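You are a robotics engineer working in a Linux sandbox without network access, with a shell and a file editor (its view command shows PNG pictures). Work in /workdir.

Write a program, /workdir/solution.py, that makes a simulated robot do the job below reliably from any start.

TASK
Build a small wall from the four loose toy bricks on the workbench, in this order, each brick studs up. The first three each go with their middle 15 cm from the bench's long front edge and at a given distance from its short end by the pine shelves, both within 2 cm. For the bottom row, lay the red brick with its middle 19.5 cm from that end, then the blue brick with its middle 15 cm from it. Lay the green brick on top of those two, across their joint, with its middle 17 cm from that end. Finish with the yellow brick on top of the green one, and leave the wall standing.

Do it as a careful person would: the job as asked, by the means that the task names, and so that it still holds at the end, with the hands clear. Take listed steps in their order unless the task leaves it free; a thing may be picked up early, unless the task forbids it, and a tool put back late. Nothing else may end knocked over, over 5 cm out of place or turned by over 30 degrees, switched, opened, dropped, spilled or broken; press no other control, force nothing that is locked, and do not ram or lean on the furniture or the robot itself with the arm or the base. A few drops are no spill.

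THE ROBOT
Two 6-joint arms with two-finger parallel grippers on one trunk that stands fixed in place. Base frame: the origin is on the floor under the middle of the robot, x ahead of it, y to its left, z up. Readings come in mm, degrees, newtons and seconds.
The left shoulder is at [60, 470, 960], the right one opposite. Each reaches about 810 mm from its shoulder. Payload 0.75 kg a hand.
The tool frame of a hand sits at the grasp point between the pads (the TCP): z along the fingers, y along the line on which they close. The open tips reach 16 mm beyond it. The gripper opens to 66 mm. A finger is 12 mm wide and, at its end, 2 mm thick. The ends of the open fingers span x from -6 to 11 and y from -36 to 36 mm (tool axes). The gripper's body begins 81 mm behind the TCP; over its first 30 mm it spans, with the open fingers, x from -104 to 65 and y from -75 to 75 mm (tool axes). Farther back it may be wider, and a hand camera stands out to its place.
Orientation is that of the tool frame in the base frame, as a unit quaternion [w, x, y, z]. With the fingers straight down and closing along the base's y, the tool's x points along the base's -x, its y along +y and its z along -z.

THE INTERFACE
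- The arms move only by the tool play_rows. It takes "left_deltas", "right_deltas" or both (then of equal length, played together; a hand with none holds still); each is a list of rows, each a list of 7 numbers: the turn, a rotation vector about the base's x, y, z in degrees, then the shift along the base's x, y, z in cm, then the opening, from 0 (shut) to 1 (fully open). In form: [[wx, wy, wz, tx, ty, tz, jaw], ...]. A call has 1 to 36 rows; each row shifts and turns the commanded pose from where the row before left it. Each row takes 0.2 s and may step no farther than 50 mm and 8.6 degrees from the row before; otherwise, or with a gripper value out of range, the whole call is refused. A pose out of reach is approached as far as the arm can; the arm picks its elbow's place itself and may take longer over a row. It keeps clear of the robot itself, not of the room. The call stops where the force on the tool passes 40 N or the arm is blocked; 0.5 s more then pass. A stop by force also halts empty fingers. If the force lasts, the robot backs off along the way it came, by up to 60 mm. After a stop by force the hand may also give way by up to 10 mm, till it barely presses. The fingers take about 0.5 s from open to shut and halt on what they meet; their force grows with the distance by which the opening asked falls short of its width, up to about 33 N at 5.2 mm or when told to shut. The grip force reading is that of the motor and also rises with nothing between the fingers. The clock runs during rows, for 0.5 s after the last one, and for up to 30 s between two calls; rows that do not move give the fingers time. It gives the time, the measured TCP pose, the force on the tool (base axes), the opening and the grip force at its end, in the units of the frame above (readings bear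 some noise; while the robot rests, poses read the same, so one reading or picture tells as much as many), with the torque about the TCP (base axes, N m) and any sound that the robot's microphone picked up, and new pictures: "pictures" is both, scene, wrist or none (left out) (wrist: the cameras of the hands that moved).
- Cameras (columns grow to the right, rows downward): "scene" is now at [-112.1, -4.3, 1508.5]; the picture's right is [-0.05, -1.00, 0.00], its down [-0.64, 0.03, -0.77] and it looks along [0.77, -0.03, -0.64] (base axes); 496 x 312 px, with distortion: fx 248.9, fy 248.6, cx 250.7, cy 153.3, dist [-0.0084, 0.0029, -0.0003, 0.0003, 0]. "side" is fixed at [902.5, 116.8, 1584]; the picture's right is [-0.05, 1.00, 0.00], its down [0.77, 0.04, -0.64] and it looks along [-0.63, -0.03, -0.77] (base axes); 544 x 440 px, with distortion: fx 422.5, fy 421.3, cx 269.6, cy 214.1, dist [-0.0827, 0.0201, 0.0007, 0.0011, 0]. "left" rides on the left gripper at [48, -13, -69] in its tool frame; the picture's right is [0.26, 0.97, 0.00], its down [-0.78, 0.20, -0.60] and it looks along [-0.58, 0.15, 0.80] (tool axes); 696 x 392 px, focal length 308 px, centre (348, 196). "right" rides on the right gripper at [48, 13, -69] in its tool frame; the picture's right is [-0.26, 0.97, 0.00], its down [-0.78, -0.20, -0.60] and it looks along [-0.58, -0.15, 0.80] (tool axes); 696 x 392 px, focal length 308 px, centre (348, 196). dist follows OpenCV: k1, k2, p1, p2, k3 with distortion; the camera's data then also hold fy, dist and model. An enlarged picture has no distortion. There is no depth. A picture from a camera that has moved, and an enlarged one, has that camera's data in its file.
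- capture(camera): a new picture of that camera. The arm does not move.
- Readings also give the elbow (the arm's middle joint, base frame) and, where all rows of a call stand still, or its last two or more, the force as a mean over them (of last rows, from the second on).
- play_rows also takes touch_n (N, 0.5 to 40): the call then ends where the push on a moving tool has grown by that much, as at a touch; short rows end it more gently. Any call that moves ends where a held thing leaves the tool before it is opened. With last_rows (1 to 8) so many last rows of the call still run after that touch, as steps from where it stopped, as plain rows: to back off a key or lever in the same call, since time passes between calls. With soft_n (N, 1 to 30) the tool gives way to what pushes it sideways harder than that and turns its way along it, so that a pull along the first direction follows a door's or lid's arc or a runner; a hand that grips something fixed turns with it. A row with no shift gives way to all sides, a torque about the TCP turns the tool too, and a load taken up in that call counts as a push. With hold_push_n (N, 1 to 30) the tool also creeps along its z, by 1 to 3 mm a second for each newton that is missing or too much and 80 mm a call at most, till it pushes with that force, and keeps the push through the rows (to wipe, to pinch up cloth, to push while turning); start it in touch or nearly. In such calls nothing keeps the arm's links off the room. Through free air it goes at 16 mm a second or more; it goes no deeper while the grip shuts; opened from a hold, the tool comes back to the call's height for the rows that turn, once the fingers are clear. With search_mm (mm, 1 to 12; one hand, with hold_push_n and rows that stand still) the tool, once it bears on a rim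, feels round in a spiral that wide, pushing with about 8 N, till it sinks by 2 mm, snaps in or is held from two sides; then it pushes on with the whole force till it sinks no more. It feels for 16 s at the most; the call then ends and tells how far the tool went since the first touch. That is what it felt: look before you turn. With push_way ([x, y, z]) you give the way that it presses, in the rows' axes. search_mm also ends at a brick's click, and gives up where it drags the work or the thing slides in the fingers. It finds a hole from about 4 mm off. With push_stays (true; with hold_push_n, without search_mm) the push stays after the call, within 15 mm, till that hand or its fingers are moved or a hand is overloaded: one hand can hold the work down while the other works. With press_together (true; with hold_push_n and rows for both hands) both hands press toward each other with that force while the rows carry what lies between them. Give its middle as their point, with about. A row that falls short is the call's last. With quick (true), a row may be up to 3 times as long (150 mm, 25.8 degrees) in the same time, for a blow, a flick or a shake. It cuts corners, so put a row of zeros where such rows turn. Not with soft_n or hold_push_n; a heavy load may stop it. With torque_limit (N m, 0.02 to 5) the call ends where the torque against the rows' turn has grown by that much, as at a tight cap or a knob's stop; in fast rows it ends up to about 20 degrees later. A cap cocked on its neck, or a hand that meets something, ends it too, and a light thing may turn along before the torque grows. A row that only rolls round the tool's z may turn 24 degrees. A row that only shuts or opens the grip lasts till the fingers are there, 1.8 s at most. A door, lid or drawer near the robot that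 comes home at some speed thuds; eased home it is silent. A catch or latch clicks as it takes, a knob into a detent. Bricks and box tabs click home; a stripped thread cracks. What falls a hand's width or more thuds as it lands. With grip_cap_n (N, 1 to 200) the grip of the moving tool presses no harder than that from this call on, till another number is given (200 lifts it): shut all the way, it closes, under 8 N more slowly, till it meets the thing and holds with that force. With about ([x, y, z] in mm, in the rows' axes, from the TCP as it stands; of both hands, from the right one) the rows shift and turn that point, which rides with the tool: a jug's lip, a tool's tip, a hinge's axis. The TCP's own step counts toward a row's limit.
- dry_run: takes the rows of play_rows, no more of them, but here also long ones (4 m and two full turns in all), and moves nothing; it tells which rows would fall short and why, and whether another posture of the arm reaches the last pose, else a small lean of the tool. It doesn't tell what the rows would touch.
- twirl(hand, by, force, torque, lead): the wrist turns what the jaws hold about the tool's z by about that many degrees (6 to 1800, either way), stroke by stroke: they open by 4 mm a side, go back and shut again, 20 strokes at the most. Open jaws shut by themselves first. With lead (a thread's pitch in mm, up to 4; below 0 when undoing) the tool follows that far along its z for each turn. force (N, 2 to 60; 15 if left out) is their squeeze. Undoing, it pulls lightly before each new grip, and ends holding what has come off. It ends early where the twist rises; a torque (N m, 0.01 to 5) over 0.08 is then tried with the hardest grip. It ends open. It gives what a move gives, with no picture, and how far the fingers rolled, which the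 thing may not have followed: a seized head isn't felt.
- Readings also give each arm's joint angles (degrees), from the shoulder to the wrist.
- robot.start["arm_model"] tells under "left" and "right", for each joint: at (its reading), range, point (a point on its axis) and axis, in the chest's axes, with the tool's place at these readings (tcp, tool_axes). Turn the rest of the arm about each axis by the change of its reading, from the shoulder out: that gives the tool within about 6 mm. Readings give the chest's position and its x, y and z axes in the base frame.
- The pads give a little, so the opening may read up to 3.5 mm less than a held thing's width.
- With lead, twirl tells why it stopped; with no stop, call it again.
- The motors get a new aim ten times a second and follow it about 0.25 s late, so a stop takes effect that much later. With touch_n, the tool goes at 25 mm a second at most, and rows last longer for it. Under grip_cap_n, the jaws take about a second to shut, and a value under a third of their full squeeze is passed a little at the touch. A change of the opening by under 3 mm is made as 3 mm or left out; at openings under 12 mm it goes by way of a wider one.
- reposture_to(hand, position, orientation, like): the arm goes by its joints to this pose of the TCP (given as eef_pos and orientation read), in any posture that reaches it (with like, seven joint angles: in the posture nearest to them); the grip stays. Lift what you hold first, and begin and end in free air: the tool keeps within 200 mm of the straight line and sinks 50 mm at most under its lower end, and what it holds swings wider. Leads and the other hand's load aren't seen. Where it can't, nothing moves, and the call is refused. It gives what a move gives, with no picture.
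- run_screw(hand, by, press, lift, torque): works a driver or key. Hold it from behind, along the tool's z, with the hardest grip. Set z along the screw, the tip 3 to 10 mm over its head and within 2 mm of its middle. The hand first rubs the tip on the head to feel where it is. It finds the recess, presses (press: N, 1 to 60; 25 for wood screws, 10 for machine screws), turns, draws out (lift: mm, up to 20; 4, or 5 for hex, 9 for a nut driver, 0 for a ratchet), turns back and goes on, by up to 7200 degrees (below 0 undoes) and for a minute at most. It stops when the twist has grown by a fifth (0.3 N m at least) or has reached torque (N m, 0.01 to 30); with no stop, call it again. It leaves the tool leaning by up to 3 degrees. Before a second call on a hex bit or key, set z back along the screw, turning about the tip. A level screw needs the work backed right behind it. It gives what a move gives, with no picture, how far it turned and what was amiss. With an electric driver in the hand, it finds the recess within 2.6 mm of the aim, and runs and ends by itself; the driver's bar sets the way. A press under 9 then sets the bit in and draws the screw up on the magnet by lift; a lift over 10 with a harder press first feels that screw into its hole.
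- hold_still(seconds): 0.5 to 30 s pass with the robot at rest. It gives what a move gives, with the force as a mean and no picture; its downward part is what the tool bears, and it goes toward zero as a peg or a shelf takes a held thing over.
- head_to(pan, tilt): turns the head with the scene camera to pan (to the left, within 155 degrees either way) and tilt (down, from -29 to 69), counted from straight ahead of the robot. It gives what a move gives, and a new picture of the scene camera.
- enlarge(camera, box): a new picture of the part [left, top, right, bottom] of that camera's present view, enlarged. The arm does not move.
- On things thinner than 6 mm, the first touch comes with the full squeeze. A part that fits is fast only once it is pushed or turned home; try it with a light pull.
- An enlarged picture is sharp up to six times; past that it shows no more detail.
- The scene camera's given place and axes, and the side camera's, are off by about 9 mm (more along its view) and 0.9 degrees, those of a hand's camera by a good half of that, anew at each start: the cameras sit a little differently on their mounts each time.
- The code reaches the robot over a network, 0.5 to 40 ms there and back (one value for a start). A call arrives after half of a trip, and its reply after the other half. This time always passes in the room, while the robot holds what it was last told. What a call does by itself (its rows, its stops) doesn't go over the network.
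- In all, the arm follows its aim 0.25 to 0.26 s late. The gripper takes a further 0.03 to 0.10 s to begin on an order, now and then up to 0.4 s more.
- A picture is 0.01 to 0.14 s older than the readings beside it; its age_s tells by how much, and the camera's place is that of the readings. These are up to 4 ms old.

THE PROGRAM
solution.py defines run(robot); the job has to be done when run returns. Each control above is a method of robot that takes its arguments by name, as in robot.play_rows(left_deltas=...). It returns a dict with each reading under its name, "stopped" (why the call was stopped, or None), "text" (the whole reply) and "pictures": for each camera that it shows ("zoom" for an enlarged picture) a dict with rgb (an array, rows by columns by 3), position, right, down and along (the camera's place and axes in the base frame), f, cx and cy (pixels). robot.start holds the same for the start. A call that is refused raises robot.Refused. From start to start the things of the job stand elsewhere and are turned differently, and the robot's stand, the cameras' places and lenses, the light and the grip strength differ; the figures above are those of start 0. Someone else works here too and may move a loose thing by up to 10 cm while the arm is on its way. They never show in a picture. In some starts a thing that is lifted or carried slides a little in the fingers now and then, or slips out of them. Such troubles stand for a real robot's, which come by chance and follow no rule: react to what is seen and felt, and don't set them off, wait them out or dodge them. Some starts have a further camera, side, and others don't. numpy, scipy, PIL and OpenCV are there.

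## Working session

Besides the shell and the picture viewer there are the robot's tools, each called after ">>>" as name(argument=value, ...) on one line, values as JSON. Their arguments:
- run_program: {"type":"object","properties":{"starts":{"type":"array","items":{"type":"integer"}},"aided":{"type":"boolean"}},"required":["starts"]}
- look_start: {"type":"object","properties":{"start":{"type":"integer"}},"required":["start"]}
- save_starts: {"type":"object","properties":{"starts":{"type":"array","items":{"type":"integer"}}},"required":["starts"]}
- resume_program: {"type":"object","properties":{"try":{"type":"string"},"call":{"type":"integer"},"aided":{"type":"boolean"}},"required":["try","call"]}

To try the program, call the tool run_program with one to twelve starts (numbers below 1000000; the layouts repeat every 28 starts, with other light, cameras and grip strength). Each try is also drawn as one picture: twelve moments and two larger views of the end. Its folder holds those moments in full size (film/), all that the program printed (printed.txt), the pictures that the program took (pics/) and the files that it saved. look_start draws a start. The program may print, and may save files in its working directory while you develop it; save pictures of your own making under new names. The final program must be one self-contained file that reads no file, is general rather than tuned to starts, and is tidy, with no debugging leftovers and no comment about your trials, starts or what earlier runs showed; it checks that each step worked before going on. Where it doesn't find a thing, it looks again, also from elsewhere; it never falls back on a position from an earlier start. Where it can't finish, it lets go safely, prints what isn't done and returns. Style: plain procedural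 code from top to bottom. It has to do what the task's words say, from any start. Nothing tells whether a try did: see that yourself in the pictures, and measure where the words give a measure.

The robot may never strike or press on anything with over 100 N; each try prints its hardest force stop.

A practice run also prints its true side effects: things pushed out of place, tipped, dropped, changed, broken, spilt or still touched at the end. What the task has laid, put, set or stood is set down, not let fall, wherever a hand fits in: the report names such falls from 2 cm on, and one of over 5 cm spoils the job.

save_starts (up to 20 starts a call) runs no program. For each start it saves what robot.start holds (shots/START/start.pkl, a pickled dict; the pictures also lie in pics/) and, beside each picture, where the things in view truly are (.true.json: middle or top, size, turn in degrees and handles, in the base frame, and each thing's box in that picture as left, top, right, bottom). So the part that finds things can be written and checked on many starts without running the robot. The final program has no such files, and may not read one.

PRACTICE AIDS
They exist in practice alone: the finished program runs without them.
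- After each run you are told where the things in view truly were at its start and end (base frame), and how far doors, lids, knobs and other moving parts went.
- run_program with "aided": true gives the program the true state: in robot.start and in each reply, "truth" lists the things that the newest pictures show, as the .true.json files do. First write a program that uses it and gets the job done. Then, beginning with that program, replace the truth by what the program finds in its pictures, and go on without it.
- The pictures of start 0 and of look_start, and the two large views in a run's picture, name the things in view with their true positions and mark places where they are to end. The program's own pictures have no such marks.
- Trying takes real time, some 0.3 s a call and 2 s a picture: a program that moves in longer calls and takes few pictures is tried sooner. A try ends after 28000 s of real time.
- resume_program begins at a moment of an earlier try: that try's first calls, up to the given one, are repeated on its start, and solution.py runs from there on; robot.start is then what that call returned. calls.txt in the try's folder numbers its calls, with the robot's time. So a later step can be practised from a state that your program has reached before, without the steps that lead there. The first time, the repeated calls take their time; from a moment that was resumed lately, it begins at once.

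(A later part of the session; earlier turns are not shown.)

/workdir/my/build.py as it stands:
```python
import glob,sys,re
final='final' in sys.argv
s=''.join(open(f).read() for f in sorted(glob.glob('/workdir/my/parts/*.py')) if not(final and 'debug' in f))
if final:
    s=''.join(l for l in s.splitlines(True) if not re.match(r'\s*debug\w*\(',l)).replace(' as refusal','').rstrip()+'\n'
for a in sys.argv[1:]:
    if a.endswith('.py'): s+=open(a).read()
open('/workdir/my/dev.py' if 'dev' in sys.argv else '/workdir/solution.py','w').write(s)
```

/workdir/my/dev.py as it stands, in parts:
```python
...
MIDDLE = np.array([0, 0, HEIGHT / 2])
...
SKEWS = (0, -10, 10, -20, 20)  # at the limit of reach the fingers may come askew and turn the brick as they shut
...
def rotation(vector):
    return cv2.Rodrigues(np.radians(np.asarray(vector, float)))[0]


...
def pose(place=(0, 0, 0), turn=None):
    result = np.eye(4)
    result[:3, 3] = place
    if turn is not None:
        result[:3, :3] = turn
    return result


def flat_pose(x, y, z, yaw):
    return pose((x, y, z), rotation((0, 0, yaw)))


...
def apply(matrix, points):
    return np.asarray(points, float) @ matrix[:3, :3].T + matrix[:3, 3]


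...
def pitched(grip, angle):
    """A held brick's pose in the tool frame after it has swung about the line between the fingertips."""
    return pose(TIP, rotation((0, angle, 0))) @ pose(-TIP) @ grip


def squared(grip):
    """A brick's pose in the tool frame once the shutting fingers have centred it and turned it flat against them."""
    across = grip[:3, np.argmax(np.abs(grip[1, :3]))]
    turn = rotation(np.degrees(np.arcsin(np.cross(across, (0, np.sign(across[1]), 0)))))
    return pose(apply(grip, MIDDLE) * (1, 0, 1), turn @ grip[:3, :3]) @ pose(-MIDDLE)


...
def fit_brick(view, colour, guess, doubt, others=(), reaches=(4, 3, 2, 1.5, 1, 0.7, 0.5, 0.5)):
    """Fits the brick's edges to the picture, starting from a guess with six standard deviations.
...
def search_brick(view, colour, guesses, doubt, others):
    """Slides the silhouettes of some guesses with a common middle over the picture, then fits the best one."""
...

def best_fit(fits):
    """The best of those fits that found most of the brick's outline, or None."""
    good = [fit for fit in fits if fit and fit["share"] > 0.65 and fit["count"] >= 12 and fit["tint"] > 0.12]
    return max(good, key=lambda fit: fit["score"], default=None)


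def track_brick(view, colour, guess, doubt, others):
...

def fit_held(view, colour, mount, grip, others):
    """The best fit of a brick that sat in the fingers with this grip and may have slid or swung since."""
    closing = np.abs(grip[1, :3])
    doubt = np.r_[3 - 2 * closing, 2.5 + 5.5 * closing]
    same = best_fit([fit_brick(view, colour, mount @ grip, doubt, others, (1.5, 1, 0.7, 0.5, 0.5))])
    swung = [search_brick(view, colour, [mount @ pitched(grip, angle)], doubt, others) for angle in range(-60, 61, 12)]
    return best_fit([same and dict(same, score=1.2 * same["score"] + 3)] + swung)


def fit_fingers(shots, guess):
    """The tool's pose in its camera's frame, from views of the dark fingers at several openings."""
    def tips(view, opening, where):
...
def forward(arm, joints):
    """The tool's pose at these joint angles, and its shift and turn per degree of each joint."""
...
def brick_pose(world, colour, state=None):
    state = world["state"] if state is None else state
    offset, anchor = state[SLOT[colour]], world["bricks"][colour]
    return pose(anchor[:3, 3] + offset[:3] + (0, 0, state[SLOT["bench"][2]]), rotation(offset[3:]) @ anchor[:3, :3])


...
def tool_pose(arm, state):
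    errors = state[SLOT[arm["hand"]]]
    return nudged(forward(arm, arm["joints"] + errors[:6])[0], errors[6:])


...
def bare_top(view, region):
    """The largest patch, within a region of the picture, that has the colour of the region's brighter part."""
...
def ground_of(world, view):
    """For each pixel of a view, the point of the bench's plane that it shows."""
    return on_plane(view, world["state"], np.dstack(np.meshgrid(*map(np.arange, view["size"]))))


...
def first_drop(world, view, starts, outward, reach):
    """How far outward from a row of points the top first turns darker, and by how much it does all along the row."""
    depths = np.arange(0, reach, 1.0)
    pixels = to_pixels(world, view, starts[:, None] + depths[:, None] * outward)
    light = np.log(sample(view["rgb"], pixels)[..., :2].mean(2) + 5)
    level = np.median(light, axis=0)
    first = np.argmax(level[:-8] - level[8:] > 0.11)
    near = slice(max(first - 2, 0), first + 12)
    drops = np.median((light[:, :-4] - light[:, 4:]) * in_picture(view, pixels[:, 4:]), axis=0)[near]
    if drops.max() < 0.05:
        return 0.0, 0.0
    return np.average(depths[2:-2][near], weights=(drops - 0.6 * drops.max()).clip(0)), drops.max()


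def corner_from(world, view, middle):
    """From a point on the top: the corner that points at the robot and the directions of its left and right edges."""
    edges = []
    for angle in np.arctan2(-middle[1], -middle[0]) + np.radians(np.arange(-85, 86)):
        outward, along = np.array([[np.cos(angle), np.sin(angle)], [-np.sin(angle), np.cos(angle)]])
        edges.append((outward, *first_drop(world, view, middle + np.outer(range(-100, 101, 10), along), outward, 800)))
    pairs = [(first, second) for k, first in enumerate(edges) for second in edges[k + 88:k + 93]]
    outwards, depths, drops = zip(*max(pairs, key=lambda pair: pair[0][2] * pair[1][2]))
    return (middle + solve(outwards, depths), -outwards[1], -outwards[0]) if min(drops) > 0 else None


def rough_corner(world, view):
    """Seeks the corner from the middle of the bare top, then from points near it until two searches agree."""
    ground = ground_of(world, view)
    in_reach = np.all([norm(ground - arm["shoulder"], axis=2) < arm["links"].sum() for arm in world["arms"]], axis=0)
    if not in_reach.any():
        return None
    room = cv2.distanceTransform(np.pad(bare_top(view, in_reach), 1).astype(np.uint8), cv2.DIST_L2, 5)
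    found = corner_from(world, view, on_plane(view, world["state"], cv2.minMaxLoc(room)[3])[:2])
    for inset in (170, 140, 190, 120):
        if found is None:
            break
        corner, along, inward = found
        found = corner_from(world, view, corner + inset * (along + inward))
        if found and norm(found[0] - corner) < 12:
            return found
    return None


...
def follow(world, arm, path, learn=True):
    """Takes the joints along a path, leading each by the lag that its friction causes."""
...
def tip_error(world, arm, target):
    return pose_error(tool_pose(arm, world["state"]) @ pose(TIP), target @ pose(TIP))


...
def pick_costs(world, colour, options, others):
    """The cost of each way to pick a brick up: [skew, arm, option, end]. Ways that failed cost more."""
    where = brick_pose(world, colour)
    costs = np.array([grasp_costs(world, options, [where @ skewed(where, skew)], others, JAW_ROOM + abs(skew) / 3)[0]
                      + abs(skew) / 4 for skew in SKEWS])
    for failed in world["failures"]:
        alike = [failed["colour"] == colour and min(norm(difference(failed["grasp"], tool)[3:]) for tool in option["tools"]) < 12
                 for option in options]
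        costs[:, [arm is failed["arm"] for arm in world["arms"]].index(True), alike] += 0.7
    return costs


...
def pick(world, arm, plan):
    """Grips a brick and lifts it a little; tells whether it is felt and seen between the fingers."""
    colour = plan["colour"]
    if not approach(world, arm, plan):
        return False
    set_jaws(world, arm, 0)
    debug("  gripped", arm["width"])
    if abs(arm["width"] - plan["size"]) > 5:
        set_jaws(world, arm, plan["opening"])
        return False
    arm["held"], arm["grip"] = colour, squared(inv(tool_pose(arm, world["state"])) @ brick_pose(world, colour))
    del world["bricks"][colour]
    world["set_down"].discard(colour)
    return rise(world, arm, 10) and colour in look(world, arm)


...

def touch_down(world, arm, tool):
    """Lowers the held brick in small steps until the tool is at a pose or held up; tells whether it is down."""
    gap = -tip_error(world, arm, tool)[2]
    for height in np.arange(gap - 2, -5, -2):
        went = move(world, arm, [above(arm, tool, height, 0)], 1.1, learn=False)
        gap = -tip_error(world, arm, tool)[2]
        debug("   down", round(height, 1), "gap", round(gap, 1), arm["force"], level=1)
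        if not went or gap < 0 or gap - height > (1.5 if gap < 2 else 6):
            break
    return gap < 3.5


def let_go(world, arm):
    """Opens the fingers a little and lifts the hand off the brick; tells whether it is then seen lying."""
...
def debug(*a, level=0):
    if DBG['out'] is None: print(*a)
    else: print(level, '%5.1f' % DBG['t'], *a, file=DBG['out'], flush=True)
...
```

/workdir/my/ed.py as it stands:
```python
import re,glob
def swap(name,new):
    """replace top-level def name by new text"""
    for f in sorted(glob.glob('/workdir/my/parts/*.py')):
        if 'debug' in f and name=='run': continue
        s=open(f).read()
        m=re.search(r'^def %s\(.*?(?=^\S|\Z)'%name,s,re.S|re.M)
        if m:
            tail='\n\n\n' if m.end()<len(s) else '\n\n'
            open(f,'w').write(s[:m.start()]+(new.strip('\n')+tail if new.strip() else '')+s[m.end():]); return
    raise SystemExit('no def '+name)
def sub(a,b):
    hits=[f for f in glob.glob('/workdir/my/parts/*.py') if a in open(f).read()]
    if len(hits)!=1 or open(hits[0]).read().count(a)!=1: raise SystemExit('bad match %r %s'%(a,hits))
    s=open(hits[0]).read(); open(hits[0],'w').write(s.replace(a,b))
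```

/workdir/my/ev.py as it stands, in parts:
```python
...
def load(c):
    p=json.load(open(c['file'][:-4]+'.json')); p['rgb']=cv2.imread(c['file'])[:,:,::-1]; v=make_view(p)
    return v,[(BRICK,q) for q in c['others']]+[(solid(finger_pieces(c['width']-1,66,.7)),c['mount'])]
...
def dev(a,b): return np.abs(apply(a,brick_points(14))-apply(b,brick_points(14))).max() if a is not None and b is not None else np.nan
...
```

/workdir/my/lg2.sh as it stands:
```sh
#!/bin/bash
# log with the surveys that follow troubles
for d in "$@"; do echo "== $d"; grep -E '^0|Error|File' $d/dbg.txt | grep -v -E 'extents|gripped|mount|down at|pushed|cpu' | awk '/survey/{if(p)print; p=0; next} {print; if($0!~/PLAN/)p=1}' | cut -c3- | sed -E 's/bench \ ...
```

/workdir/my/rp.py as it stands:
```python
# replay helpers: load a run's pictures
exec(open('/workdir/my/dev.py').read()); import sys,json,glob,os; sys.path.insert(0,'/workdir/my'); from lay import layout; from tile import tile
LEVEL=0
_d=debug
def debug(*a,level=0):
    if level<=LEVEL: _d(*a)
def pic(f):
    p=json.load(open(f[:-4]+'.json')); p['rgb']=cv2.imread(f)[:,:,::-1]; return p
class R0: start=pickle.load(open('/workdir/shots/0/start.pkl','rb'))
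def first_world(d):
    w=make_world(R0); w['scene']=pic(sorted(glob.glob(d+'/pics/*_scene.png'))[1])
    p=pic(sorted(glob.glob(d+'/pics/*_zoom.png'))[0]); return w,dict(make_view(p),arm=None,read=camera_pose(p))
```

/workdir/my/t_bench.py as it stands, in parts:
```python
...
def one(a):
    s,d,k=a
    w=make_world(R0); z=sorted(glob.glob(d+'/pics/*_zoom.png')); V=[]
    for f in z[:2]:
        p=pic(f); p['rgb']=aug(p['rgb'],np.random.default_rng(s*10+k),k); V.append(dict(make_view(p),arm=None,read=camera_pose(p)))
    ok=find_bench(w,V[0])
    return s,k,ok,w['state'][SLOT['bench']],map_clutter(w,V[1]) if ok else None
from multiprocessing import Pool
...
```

View /workdir/my/t1.png

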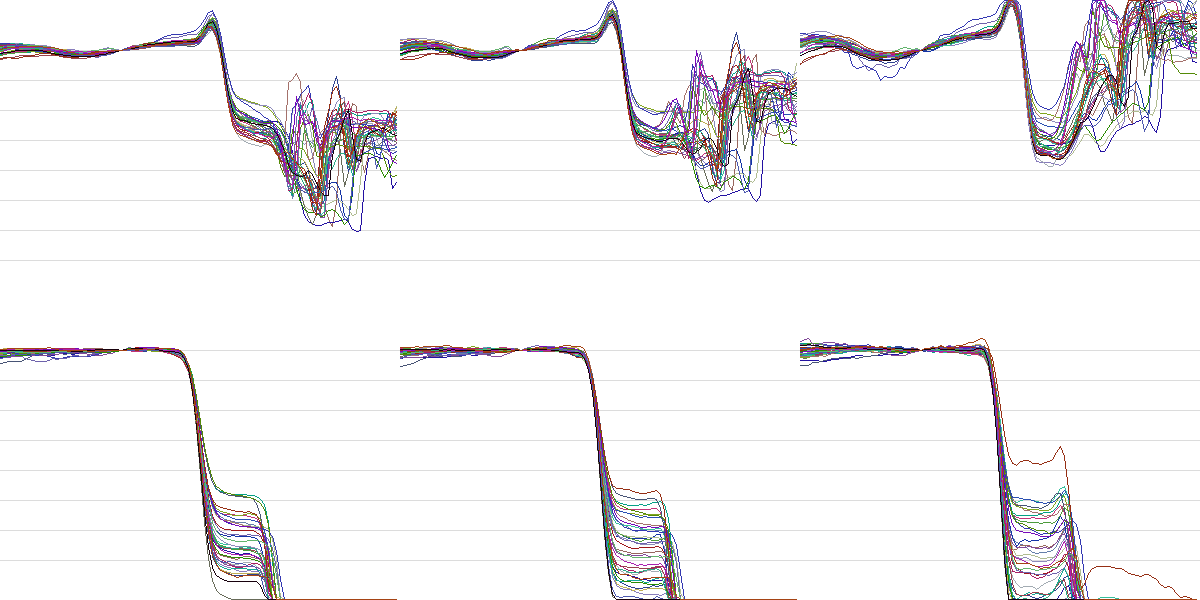

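```bash
cd /workdir && python3 - <<'E'
import sys; sys.path.insert(0,'my')
from ed import *
sub('''    level = np.median(light, axis=0)
    first = np.argmax(level[:-8] - level[8:] > 0.11)
''','''    level = np.percentile(light, 70, axis=0)
    first = np.argmax(level[:-8] - level[8:] > 0.13)
''')
sub("if drops.max() < 0.05:","if drops.max() < 0.07:")
swap('rough_corner','''
def rough_corner(world, view):
    """Seeks the corner from points all over the bare top, and takes the one on which most searches agree."""
    ground = ground_of(world, view)
    near = np.all([norm(ground - arm["shoulder"], axis=2) < 1.1 * arm["links"].sum() for arm in world["arms"]], axis=0)
    if not near.any():
        return None
    room = cv2.distanceTransform(bare_top(view, near).astype(np.uint8), cv2.DIST_L2, 5)
    starts = ground[room >= 0.5 * room.max()][:, :2]
    found = list(filter(None, (corner_from(world, view, start) for start in starts[::len(starts) // 12 + 1])))
    votes = [sum(norm(other[0] - corner) < 10 for other in found) for corner, _, _ in found]
    return found[np.argmax(votes)] if max(votes, default=0) >= 3 else None
''')
E
python3 my/build.py dev; sed -i 's/^    return found\[np.argmax(votes)\]/    VOTES.append(max(votes,default=0))\n&/' my/dev.py; echo "VOTES=[]" >> my/dev.py; sed -i 's/if ok else None$/if ok else None,VOTES[-1]/' my/t_bench.py; echo 'print(); print(np.bincount([x[5] for x in R]))' >> my/t_bench.py; time python3 my/t_bench.py
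```

```text
0 [271.5  57.3  45.1] [0, 1, 1] | 1 [316.9  19.1  45.6] [0, 1, 0] | 10 [328.5  -1.5  44.8] [1, 3, 3] | 16 [353.5   3.2  45.3] [0, 0, 0] | 22 [380.   26.2  44.8] [1, 2, 1] | 8 [286.6  74.3  45.3] [0, 1, 0] | 20 [302.9  26.5  45. ] [1, 1, 1] | 42 [334.2  52.3  44.4] [0, 0, 1] | 45 [303.7  37.5  44.6] [0, 0, 0] | 46 [340.2  65.1  44.5] [1, 0, 1] | 48 [315.2  17.5  45.3] [2, 0, 1] | 51 [303.2  32.4  44.7] [0, 0, 0] | 54 [311.6  10.2  44.8] [0, 1, 1] | 56 [284.8  75.6  44.4] [2, 0, 0] | 57 [306.5  17.   44. ] [1, 1, 0] | 58 [304.5  30.7  45.5] [0, 1, 1] | 59 [263.6  75.   45.9] [0, 1, 0] | 60 [307.1  32.8  44.1] [1, 0, 1] | 61 [314.4  19.   44.8] [0, 0, 1] | 62 [297.8  19.   45.1] [2, 0, 0] | 63 [305.7  96.3  45.1] [0, 2, 0] | 64 [281.7  57.3  45.5] [0, 0, 0] | 65 [308.1  26.2  45. ] [1, 0, 1] | 12 [277.3  62.8  43.9] [1, 0, 0] | 13 [303.1  29.7  44.8] [0, 1, 1] | 3 [279.3  63.3  46.1] [1, 1, 0] | 7 [303.   81.3  45. ] [0, 1, 0] | 66 [345.    3.4  44.9] [0, 1, 0] | 67 [294.5  16.8  44.9] [1, 1, 0] | 68 [277.6  83.1  45.4] [1, 0, 1] | 69 [304.8  11.1  43.6] [1, 1, 1] | 70 [343.4  53.1  45. ] [1, 1, 1] | 71 [274.4  53.5  44.7] [0, 1, 1] | 72 [330.   -5.   44.9] [1, 0, 0] | 73 [312.   17.4  43.9] [1, 0, 0] | 74 [333.8  52.   44.3] [1, 0, 1] | 
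[ 0  0  0  0  0  0  0  0  1  2  2 49 90]
real	7m34.087s
user	14m42.710s
sys	0m4.274s
```

```bash
cd /workdir && python3 - <<'E'
import sys; sys.path.insert(0,'my')
from ed import *
sub("len(starts) // 12 + 1","len(starts) // 8 + 1")
sub("along), outward, 800)","along), outward, 600)")
swap('best_fit','''
def best_fit(fits):
    """The best of those fits that found most of the brick's outline and its colour within it, or None."""
    good = [fit for fit in fits if fit and fit["share"] > 0.65 and fit["count"] >= 12 and fit["tint"] > 0.12]
    return max(good, key=lambda fit: fit["score"], default=None)
''')
swap('fit_held','''
def fit_held(view, colour, mount, grip, others):
    """The best fit of a brick that sat in the fingers with this grip and may have slid or swung since.

    A fit at the old grip is preferred, and counts even where glare has washed out the brick's colour."""
    closing = np.abs(grip[1, :3])
    doubt = np.r_[3 - 2 * closing, 2.5 + 5.5 * closing]
    same = fit_brick(view, colour, mount @ grip, doubt, others, (1.5, 1, 0.7, 0.5, 0.5))
    swung = [search_brick(view, colour, [mount @ pitched(grip, angle)], doubt, others) for angle in range(-60, 61, 12)]
    return best_fit([same and dict(same, score=1.2 * same["score"] + 3, tint=1)] + swung)
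''')
E
python3 my/build.py dev; python3 my/mkcases.py my/cases3.pkl runs/025_* runs/021_*; echo; time python3 my/ev.py my/dev.py my/cases3.pkl; cat my/evshow.py
```

```text
025_start66 123 18 1 | 025_start67 97 15 1 | 025_start68 70 12 1 | 025_start69 65 12 0 | 025_start70 97 16 1 | 025_start71 71 14 2 | 025_start72 64 12 0 | 025_start73 114 17 2 | 025_start74 89 15 0 | 021_start56 74 15 0 | 021_start57 83 12 1 | 021_start58 86 12 1 | 021_start59 82 15 0 | 021_start60 81 15 0 | 021_start61 66 12 1 | 021_start62 70 12 0 | 021_start63 65 12 0 | 021_start64 96 18 0 | 021_start65 80 12 0 | 
held red 73 lost 1 lost2 1 dev [0.1 0.3 3.7] dev2 [0.  0.1 0.2] >3: 0 share [88. 92. 99.] tint [ 93. 100. 100.] false 0
held blue 70 lost 2 lost2 6 dev [0.1 0.3 2.5] dev2 [0.  0.1 0.2] >3: 0 share [ 86.  90. 100.] tint [ 85. 100. 100.] false 0
held green 63 lost 0 lost2 0 dev [0.2 0.6 2.5] dev2 [0.  0.1 0.2] >3: 0 share [ 90.  97. 100.] tint [ 95. 100. 100.] false 0
held yellow 60 lost 0 lost2 0 dev [0.1 0.4 2.5] dev2 [0.  0.1 0.2] >3: 0 share [88. 93. 99.] tint [ 80. 100. 100.] false 0
lying red 144 lost 3 lost2 3 dev [1.1 3.4 8.7] dev2 [0.2 1.  3.5] >3: 3 share [87. 92. 98.] tint [69. 84. 94.] false 0
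lying blue 118 lost 2 lost2 2 dev [1.3 6.2 8.6] dev2 [0.1 1.  3.1] >3: 1 share [ 86.  95. 100.] tint [38. 60. 92.] false 0
lying green 99 lost 1 lost2 4 dev [1.2 2.8 6. ] dev2 [0.2 1.1 4.8] >3: 2 share [ 82.  92. 100.] tint [26. 63. 97.] false 1
lying yellow 82 lost 0 lost2 1 dev [0.9 1.9 2.6] dev2 [0.2 0.8 1.9] >3: 0 share [ 86.  94. 100.] tint [39. 69. 90.] false 0
import sys; sys.argv=['','my/dev.py']+sys.argv[1:]
exec(open('my/ev.py').read().split("if __name__")[0])
R=pickle.load(open('my/ev.pkl','rb')); ims=[]; seen=set()
for i,r in R.items():
    c=C[i]; key=(c['file'][:16],c['colour'],c['held'],r['f'] is None)
    if (r['f'] is None or r['d']>7 or r['d2']>3 or r['neg']) and key not in seen:
        seen.add(key); v,o=load(c); im=v['rgb'][:,:,::-1].astype(np.uint8).copy(); m=project(v,apply(c['guess'],MIDDLE))
        for P,col in ((c['guess'],(255,255,0)),(r['f'] and r['f']['pose'],(255,255,255))):
            if P is None: continue
            p,n,ol=edge_points(v,BRICK,P,o)
            for x in project(v,apply(P,p[ol])): im[int(round(x[1])),int(round(x[0]))]=col
        s=min(2,c['guess'][2,3]/110); im=cv2.warpAffine(im,np.array([[s,0,100-s*m[0]],[0,s,70-s*m[1]]]),(200,140)); cv2.putText(im,'%s v%d %s %.0f %.0f'%(c['file'][14:16],c['n'],c['colour'][0],r['d'],r['d2']),(2,12),0,.4,(255,255,255)); ims.append(im)
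ims=ims[:24]
while len(ims)%6: ims.append(0*ims[0])
cv2.imwrite('my/t1.png',np.vstack([np.hstack(ims[i:i+6]) for i in range(0,len(ims),6)]))
real	5m35.450s
user	10m54.902s
sys	0m0.409s
```

```bash
cd /workdir && sed -i "s/if (r\['f'\] is None or r\['d'\]>7/if (r['f'] is None or (c['held'] and r['f2'] is None) or r['d']>7/" my/evshow.py; python3 my/evshow.py my/cases3.pkl
```

```text
(no output)
```

View /workdir/my/t1.png

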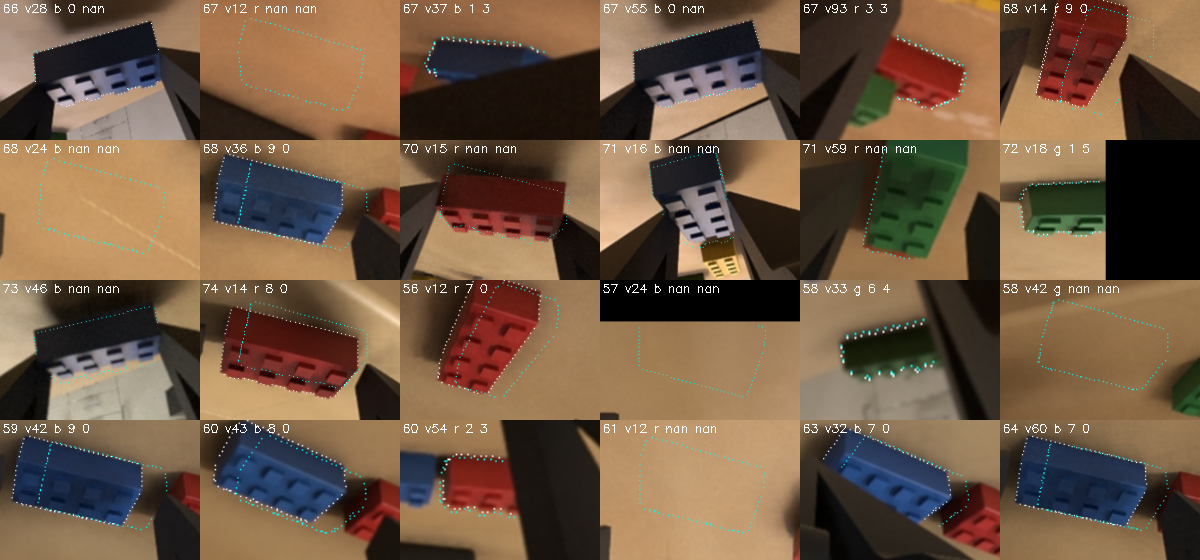

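```bash
cd /workdir && my/lg2.sh runs/025_start7[01] | grep -v PLAN; grep -B8 -E 'view 15 ' runs/025_start70/dbg.txt | grep -E 'held|grip'; grep -A12 -E 'view 15 ' runs/025_start70/dbg.txt | grep -E 'held|grip';  grep -B8 -E 'view 16 ' runs/025_start71/dbg.txt | grep -E 'held|grip'; cat > my/t_h.py <<'E'
import sys; sys.argv=['','my/dev.py','my/cases3.pkl']
exec(open('my/ev.py').read().split("if __name__")[0])
for c in C:
    if c['held'] and (c['file'][14:16],c['n']) in (('70',15),('71',16),('73',46)):
        v,o=load(c); grip=inv(c['mount'])@c['guess']; closing=np.abs(grip[1,:3]); doubt=np.r_[3-2*closing,2.5+5.5*closing]
        S=lambda f: f and (round(f['share'],2).item(),int(f['count']),round(f['score']),round(float(f['tint']),2))
        print(c['file'],c['width'],S(fit_brick(v,c['colour'],c['guess'],doubt,o)),[S(search_brick(v,c['colour'],[c['mount']@pitched(grip,a)],doubt,o)) for a in (-24,-12,0,12,24)])
E
python3 my/t_h.py
```

```text
== runs/025_start70
 53 MOVE FAILED red 42.9
 73 survey 21 r [318 164 0 ] 49/0 b [65 27 0 ] -16/0 g [343 87 0 ] -57/0 y [134 26 0 ] 2/0
== runs/025_start71
 54 LAY: not seen
 54 MOVE FAILED blue 18.9
 78 survey 22 r [115 249 0 ] -53/0 b [169 68 0 ] -30/0 g [ 69 173 0 ] 53/0 y [ 92 112 0 ] -30/0
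0  51.8   gripped 42.9
2  53.4     fit held red None
2  54.2     fit held blue None
runs/025_start70/pics/037_left.png 43 (0.43, 41, 61, 0.62) [(0.31, 30, 10, 0.54), (0.4, 40, 56, 0.56), (0.45, 43, 60, 0.61), (0.29, 25, 7, 0.31), (0.21, 23, -4, 0.3)]
runs/025_start71/pics/043_right.png 19 (0.81, 58, 42, 0.38) [None, None, None, None, None]
runs/025_start73/pics/118_right.png 39 (0.99, 76, 65, 0.42) [None, None, None, None, None]
```

```bash
cd /workdir && for d in runs/01[4-9]_* runs/02*; do awk -v d=$d '/PLAN/{p=$0; s=($0~/room (16|20)/)} /gripped/{if(s){print substr(d,6), substr(p,8,60), $0; g=1}} /grip change|held .* None/{if(g)print "      ",$0; g=0}' $d/dbg.txt; done; cat my/o3.py
```

```text
017_start48  PLAN 0 red left size 20.0 tilt 50 slide 0 room 16 cost 10.7 0  54.5   gripped 19.1
       0  56.1    grip change [ 2.1 -0.4  0.6 -1.2  0.2 15.4] width 19.1
018_start48  PLAN 0 red left size 20.0 tilt 50 slide 0 room 16 cost 10.6 0  54.2   gripped 19.1
       1  55.7    grip change [ 1.9 -0.1  0.4 -0.  -0.1  2.3] width 19.1
024_start3  PLAN 0 red left size 40.0 tilt 50 slide 0 room 20 cost 10.2 0  48.9   gripped 42.9
       2  50.4     fit held red None
025_start70  PLAN 0 red left size 40.0 tilt 40 slide 0 room 20 cost 8.8  0  51.8   gripped 42.9
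       2  53.4     fit held red None
# planner over all layouts with true brick poses and one measured clutter map
exec(open('my/rp.py').read())
W=pickle.load(open(sorted(glob.glob('runs/008_start1/w*.pkl'))[0],'rb')); clut=np.unpackbits(W['clutter']).reshape(MAP_SIZE)
def true_world(i):
    w=make_world(R0); c,B=layout(i); w['state'][SLOT['bench']]=(c[0]-4.2,c[1]+4.2,860,45); w['side']=-1; w['clutter']=clut
    for col,t in zip(COLOURS,B): set_brick(w,col,flat_pose(*t['centre'][:2],860,t['yaw']),[1]*6)
    return w
def solve_world(w):
    laid=[]; s=''; T=0
    for k in range(14):
        laid=laid_bricks(w,laid)
        if len(laid)==4: break
        t=time.time(); p=next_move(w,laid); T=max(T,time.time()-t)
        if p is None: s+=' NONE'; break
        s+=' %s%s%s%d%s%s(%.0f)'%(p['colour'][0].upper() if p['spot'] is None else p['colour'][0],'<' if p['arm']['hand']=='left' else '>','l' if p['size']>30 else 'w',round(180-lean_of(brick_pose(w,p['colour'])@p['grasp'])),'s'*bool(norm(apply(p['grasp'],TIP)[:2])>1),'k'*int(round((p['opening']-p['size']-13)*.3)),p['cost'])
        wh=wall_pose(w,p['colour'],laid) if p['spot'] is None else laid_flat(p['spot'],860)
        set_brick(w,p['colour'],wh,[1]*6)
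    return s+' %.0fs'%T
def one(i): return '%2d'%i+solve_world(true_world(i))
if __name__=='__main__':
    from multiprocessing import Pool
    for r in Pool().map(one,range(28)): print(r)
```

```bash
cd /workdir && sed -i "s/w\['side'\]=-1; /w['set_down']=set(COLOURS); /" my/o3.py && python3 my/build.py dev && time python3 my/o3.py; my/lg2.sh runs/025_start70
```

```text
 0 r<w35(4) R<l15(0) B<l30(0) G<l15(0) Y<l15(0) 2s
 1 R<l25(0) B<l25(0) G<l25(0) Y<l25(0) 1s
 2 R<l25(0) B>w35(1) G<l25(0) Y<l25(0) 1s
 3 r<w25(3) R<l20(0) B<l15(0) G<l15(0) Y<l20(0) 2s
 4 r<w30(3) R<l25(0) B<l25(1) G<l25(0) Y<l25(0) 2s
 5 R<l25(0) B>w35(1) G<l30(1) Y<l25(0) 1s
 6 R<l40(3) B>w35(1) G<l25(2) Y<l25(0) 2s
 7 R<l20(0) B<l15(0) G<l15(0) Y<l15(0) 1s
 8 r<w40(6) R<l20(0) b>l25(3) B<l15(0) G<l15(0) Y<l15(0) 2s
 9 R<l30(0) B>w35(1) G<l25(0) Y<l25(0) 1s
10 R>w45(3) b>l35(5) B>w35(1) G<l35(2) y<w30(4) Y<l35(2) 2s
11 R<l40(3) b>l30(4) B<l25(0) G<l25(1) Y<l25(0) 2s
12 r<w25(3) R<l15(0) B<l15(0) G<l20(0) Y<l15(0) 2s
13 R<l30(0) B>w40(3) G<l25(0) Y<l25(0) 2s
14 r<w45(9) R<l25(0) B<l25(0) g<w25(3) G<l25(0) Y<l25(0) 6s
15 R<l15(0) B<l35(2) G<l15(0) Y<l15(0) 1s
16 R<l35(1) B>w35(2) G<l45(4) Y<l35(2) 2s
17 R<l35(3) b>l40(6) B<l25(0) G<l25(0) Y<l25(1) 1s
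18 R<l25(0) B<l40(2) g<w20(3) G<l25(0) Y<l30(0) 1s
19 R<l30(0) B<l25(0) G<l15(0) Y<l20(0) 1s
20 r<w50k(11) R<l25(0) b>l25(4) B<l25(0) G<l25(0) Y<l25(0) 5s
21 R<l15(0) B<l20(0) G<l15(0) Y<l20(0) 1s
22 R<l50sk(12) B>w40(4) G<l40(2) Y<l40(2) 4s
23 r<w25(3) R<l25(0) b<w45(6) B<l25(0) G<l25(0) Y<l25(0) 1s
24 b<l25(3) r<w20(3) R<l25(0) B<l25(0) G<l25(0) Y<l25(0) 1s
25 R<l25(0) B<l25(0) G<l25(0) Y<l25(0) 1s
26 R<l40(2) B<l45(6) G<l25(1) Y<l25(0) 2s
27 R<l25(0) B<l25(0) G<l20(0) Y<l20(0) 1s
== runs/025_start70
 0 PLAN 0 red left size 40 tilt 45 room 20 cost 10 wall
 31 PLAN 0 red left size 40 tilt 40 room 20 cost 8 wall
 53 MOVE FAILED red 42.9
 73 survey 21 r [318 164 0 ] 49/0 b [65 27 0 ] -16/0 g [343 87 0 ] -57/0 y [134 26 0 ] 2/0
 73 PLAN 0 red left size 40 tilt 40 cost 2 wall
119 PLAN 1 blue left size 40 tilt 25 cost 0 wall
172 PLAN 2 green left size 20 tilt 25 cost 2 ([290, 70, 0], -210, 0)
211 PLAN 2 green left size 40 tilt 30 cost 0 wall
250 PLAN 3 yellow left size 40 tilt 25 cost 0 wall
real	1m14.823s
user	2m16.179s
sys	0m3.383s
```

```bash
cd /workdir && python3 - <<'E'
import sys; sys.path.insert(0,'my')
from ed import *
swap('fit_held','''
def fit_held(view, colour, mount, grip, others):
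    """The best fit of a brick that sat in the fingers with this grip and may have slid, swung or turned since.

    A fit at the old grip is preferred, and counts even where glare has washed out the brick's colour."""
    closing = np.abs(grip[1, :3])
    doubt = np.r_[3 - 2 * closing, 2.5 + 5.5 * closing]
    same = fit_brick(view, colour, mount @ grip, doubt, others, (1.5, 1, 0.7, 0.5, 0.5))
    grips = [pitched(grip, angle) for angle in range(-60, 61, 12)] + [grip @ flat_pose(0, 0, 0, skew) for skew in SKEWS[1:]]
    fits = [search_brick(view, colour, [mount @ other], doubt, others) for other in grips]
    fits.append(fit_brick(view, colour, mount @ grip, doubt, others))
    return best_fit(fits + [same and dict(same, score=1.2 * same["score"] + 3, tint=1)])
''')
sub('''    arm["held"], arm["grip"] = colour, squared(inv(tool_pose(arm, world["state"])) @ brick_pose(world, colour))
''','''    grip = inv(tool_pose(arm, world["state"])) @ brick_pose(world, colour)
    arm["held"], arm["grip"] = colour, centred(grip, flush=arm["width"] < plan["size"])
''')
swap('squared','''
def centred(grip, flush):
    """A brick's pose in the tool frame once the fingers have shut on it, flush with its faces or on its corners."""
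    across = grip[:3, np.argmax(np.abs(grip[1, :3]))]
    turn = rotation(flush * np.degrees(np.arcsin(np.cross(across, (0, np.sign(across[1]), 0)))))
    return pose(apply(grip, MIDDLE) * (1, 0, 1), turn @ grip[:3, :3]) @ pose(-MIDDLE)
''')
sub('''                      + abs(skew) / 4 for skew in SKEWS])
''','''                      + abs(skew) * (0.15 + sizes / 200) for skew in SKEWS])
''')
sub('''Ways that failed cost more."""
    where = brick_pose(world, colour)
''','''Ways that failed cost more."""
    where, sizes = brick_pose(world, colour), np.array([[option["size"]] for option in options])
''')
swap('touch_down','''
def touch_down(world, arm, tool):
    """Lowers the held brick, by the shoulder alone, until the tool is as low as a pose or held up; tells if it is down."""
    start, gap = arm["joints"], -tip_error(world, arm, tool)[2]
    downward = -np.eye(6)[1] / forward(arm, start)[1][2, 1]
    for step, height in enumerate(np.arange(gap - 2, -5, -2), 1):
        went = follow(world, arm, start + np.outer((2 * step - 1, 2 * step), downward), learn=False)
        gap = -tip_error(world, arm, tool)[2]
        debug("   down", round(height, 1), "gap", tip_error(world, arm, tool).round(1), arm["force"], level=1)
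        if not went or gap < 0 or gap - height > (1.5 if gap < 2 else 6):
            break
    return gap < 3.5
''')
E
python3 my/build.py
```

```text
(no output)
```

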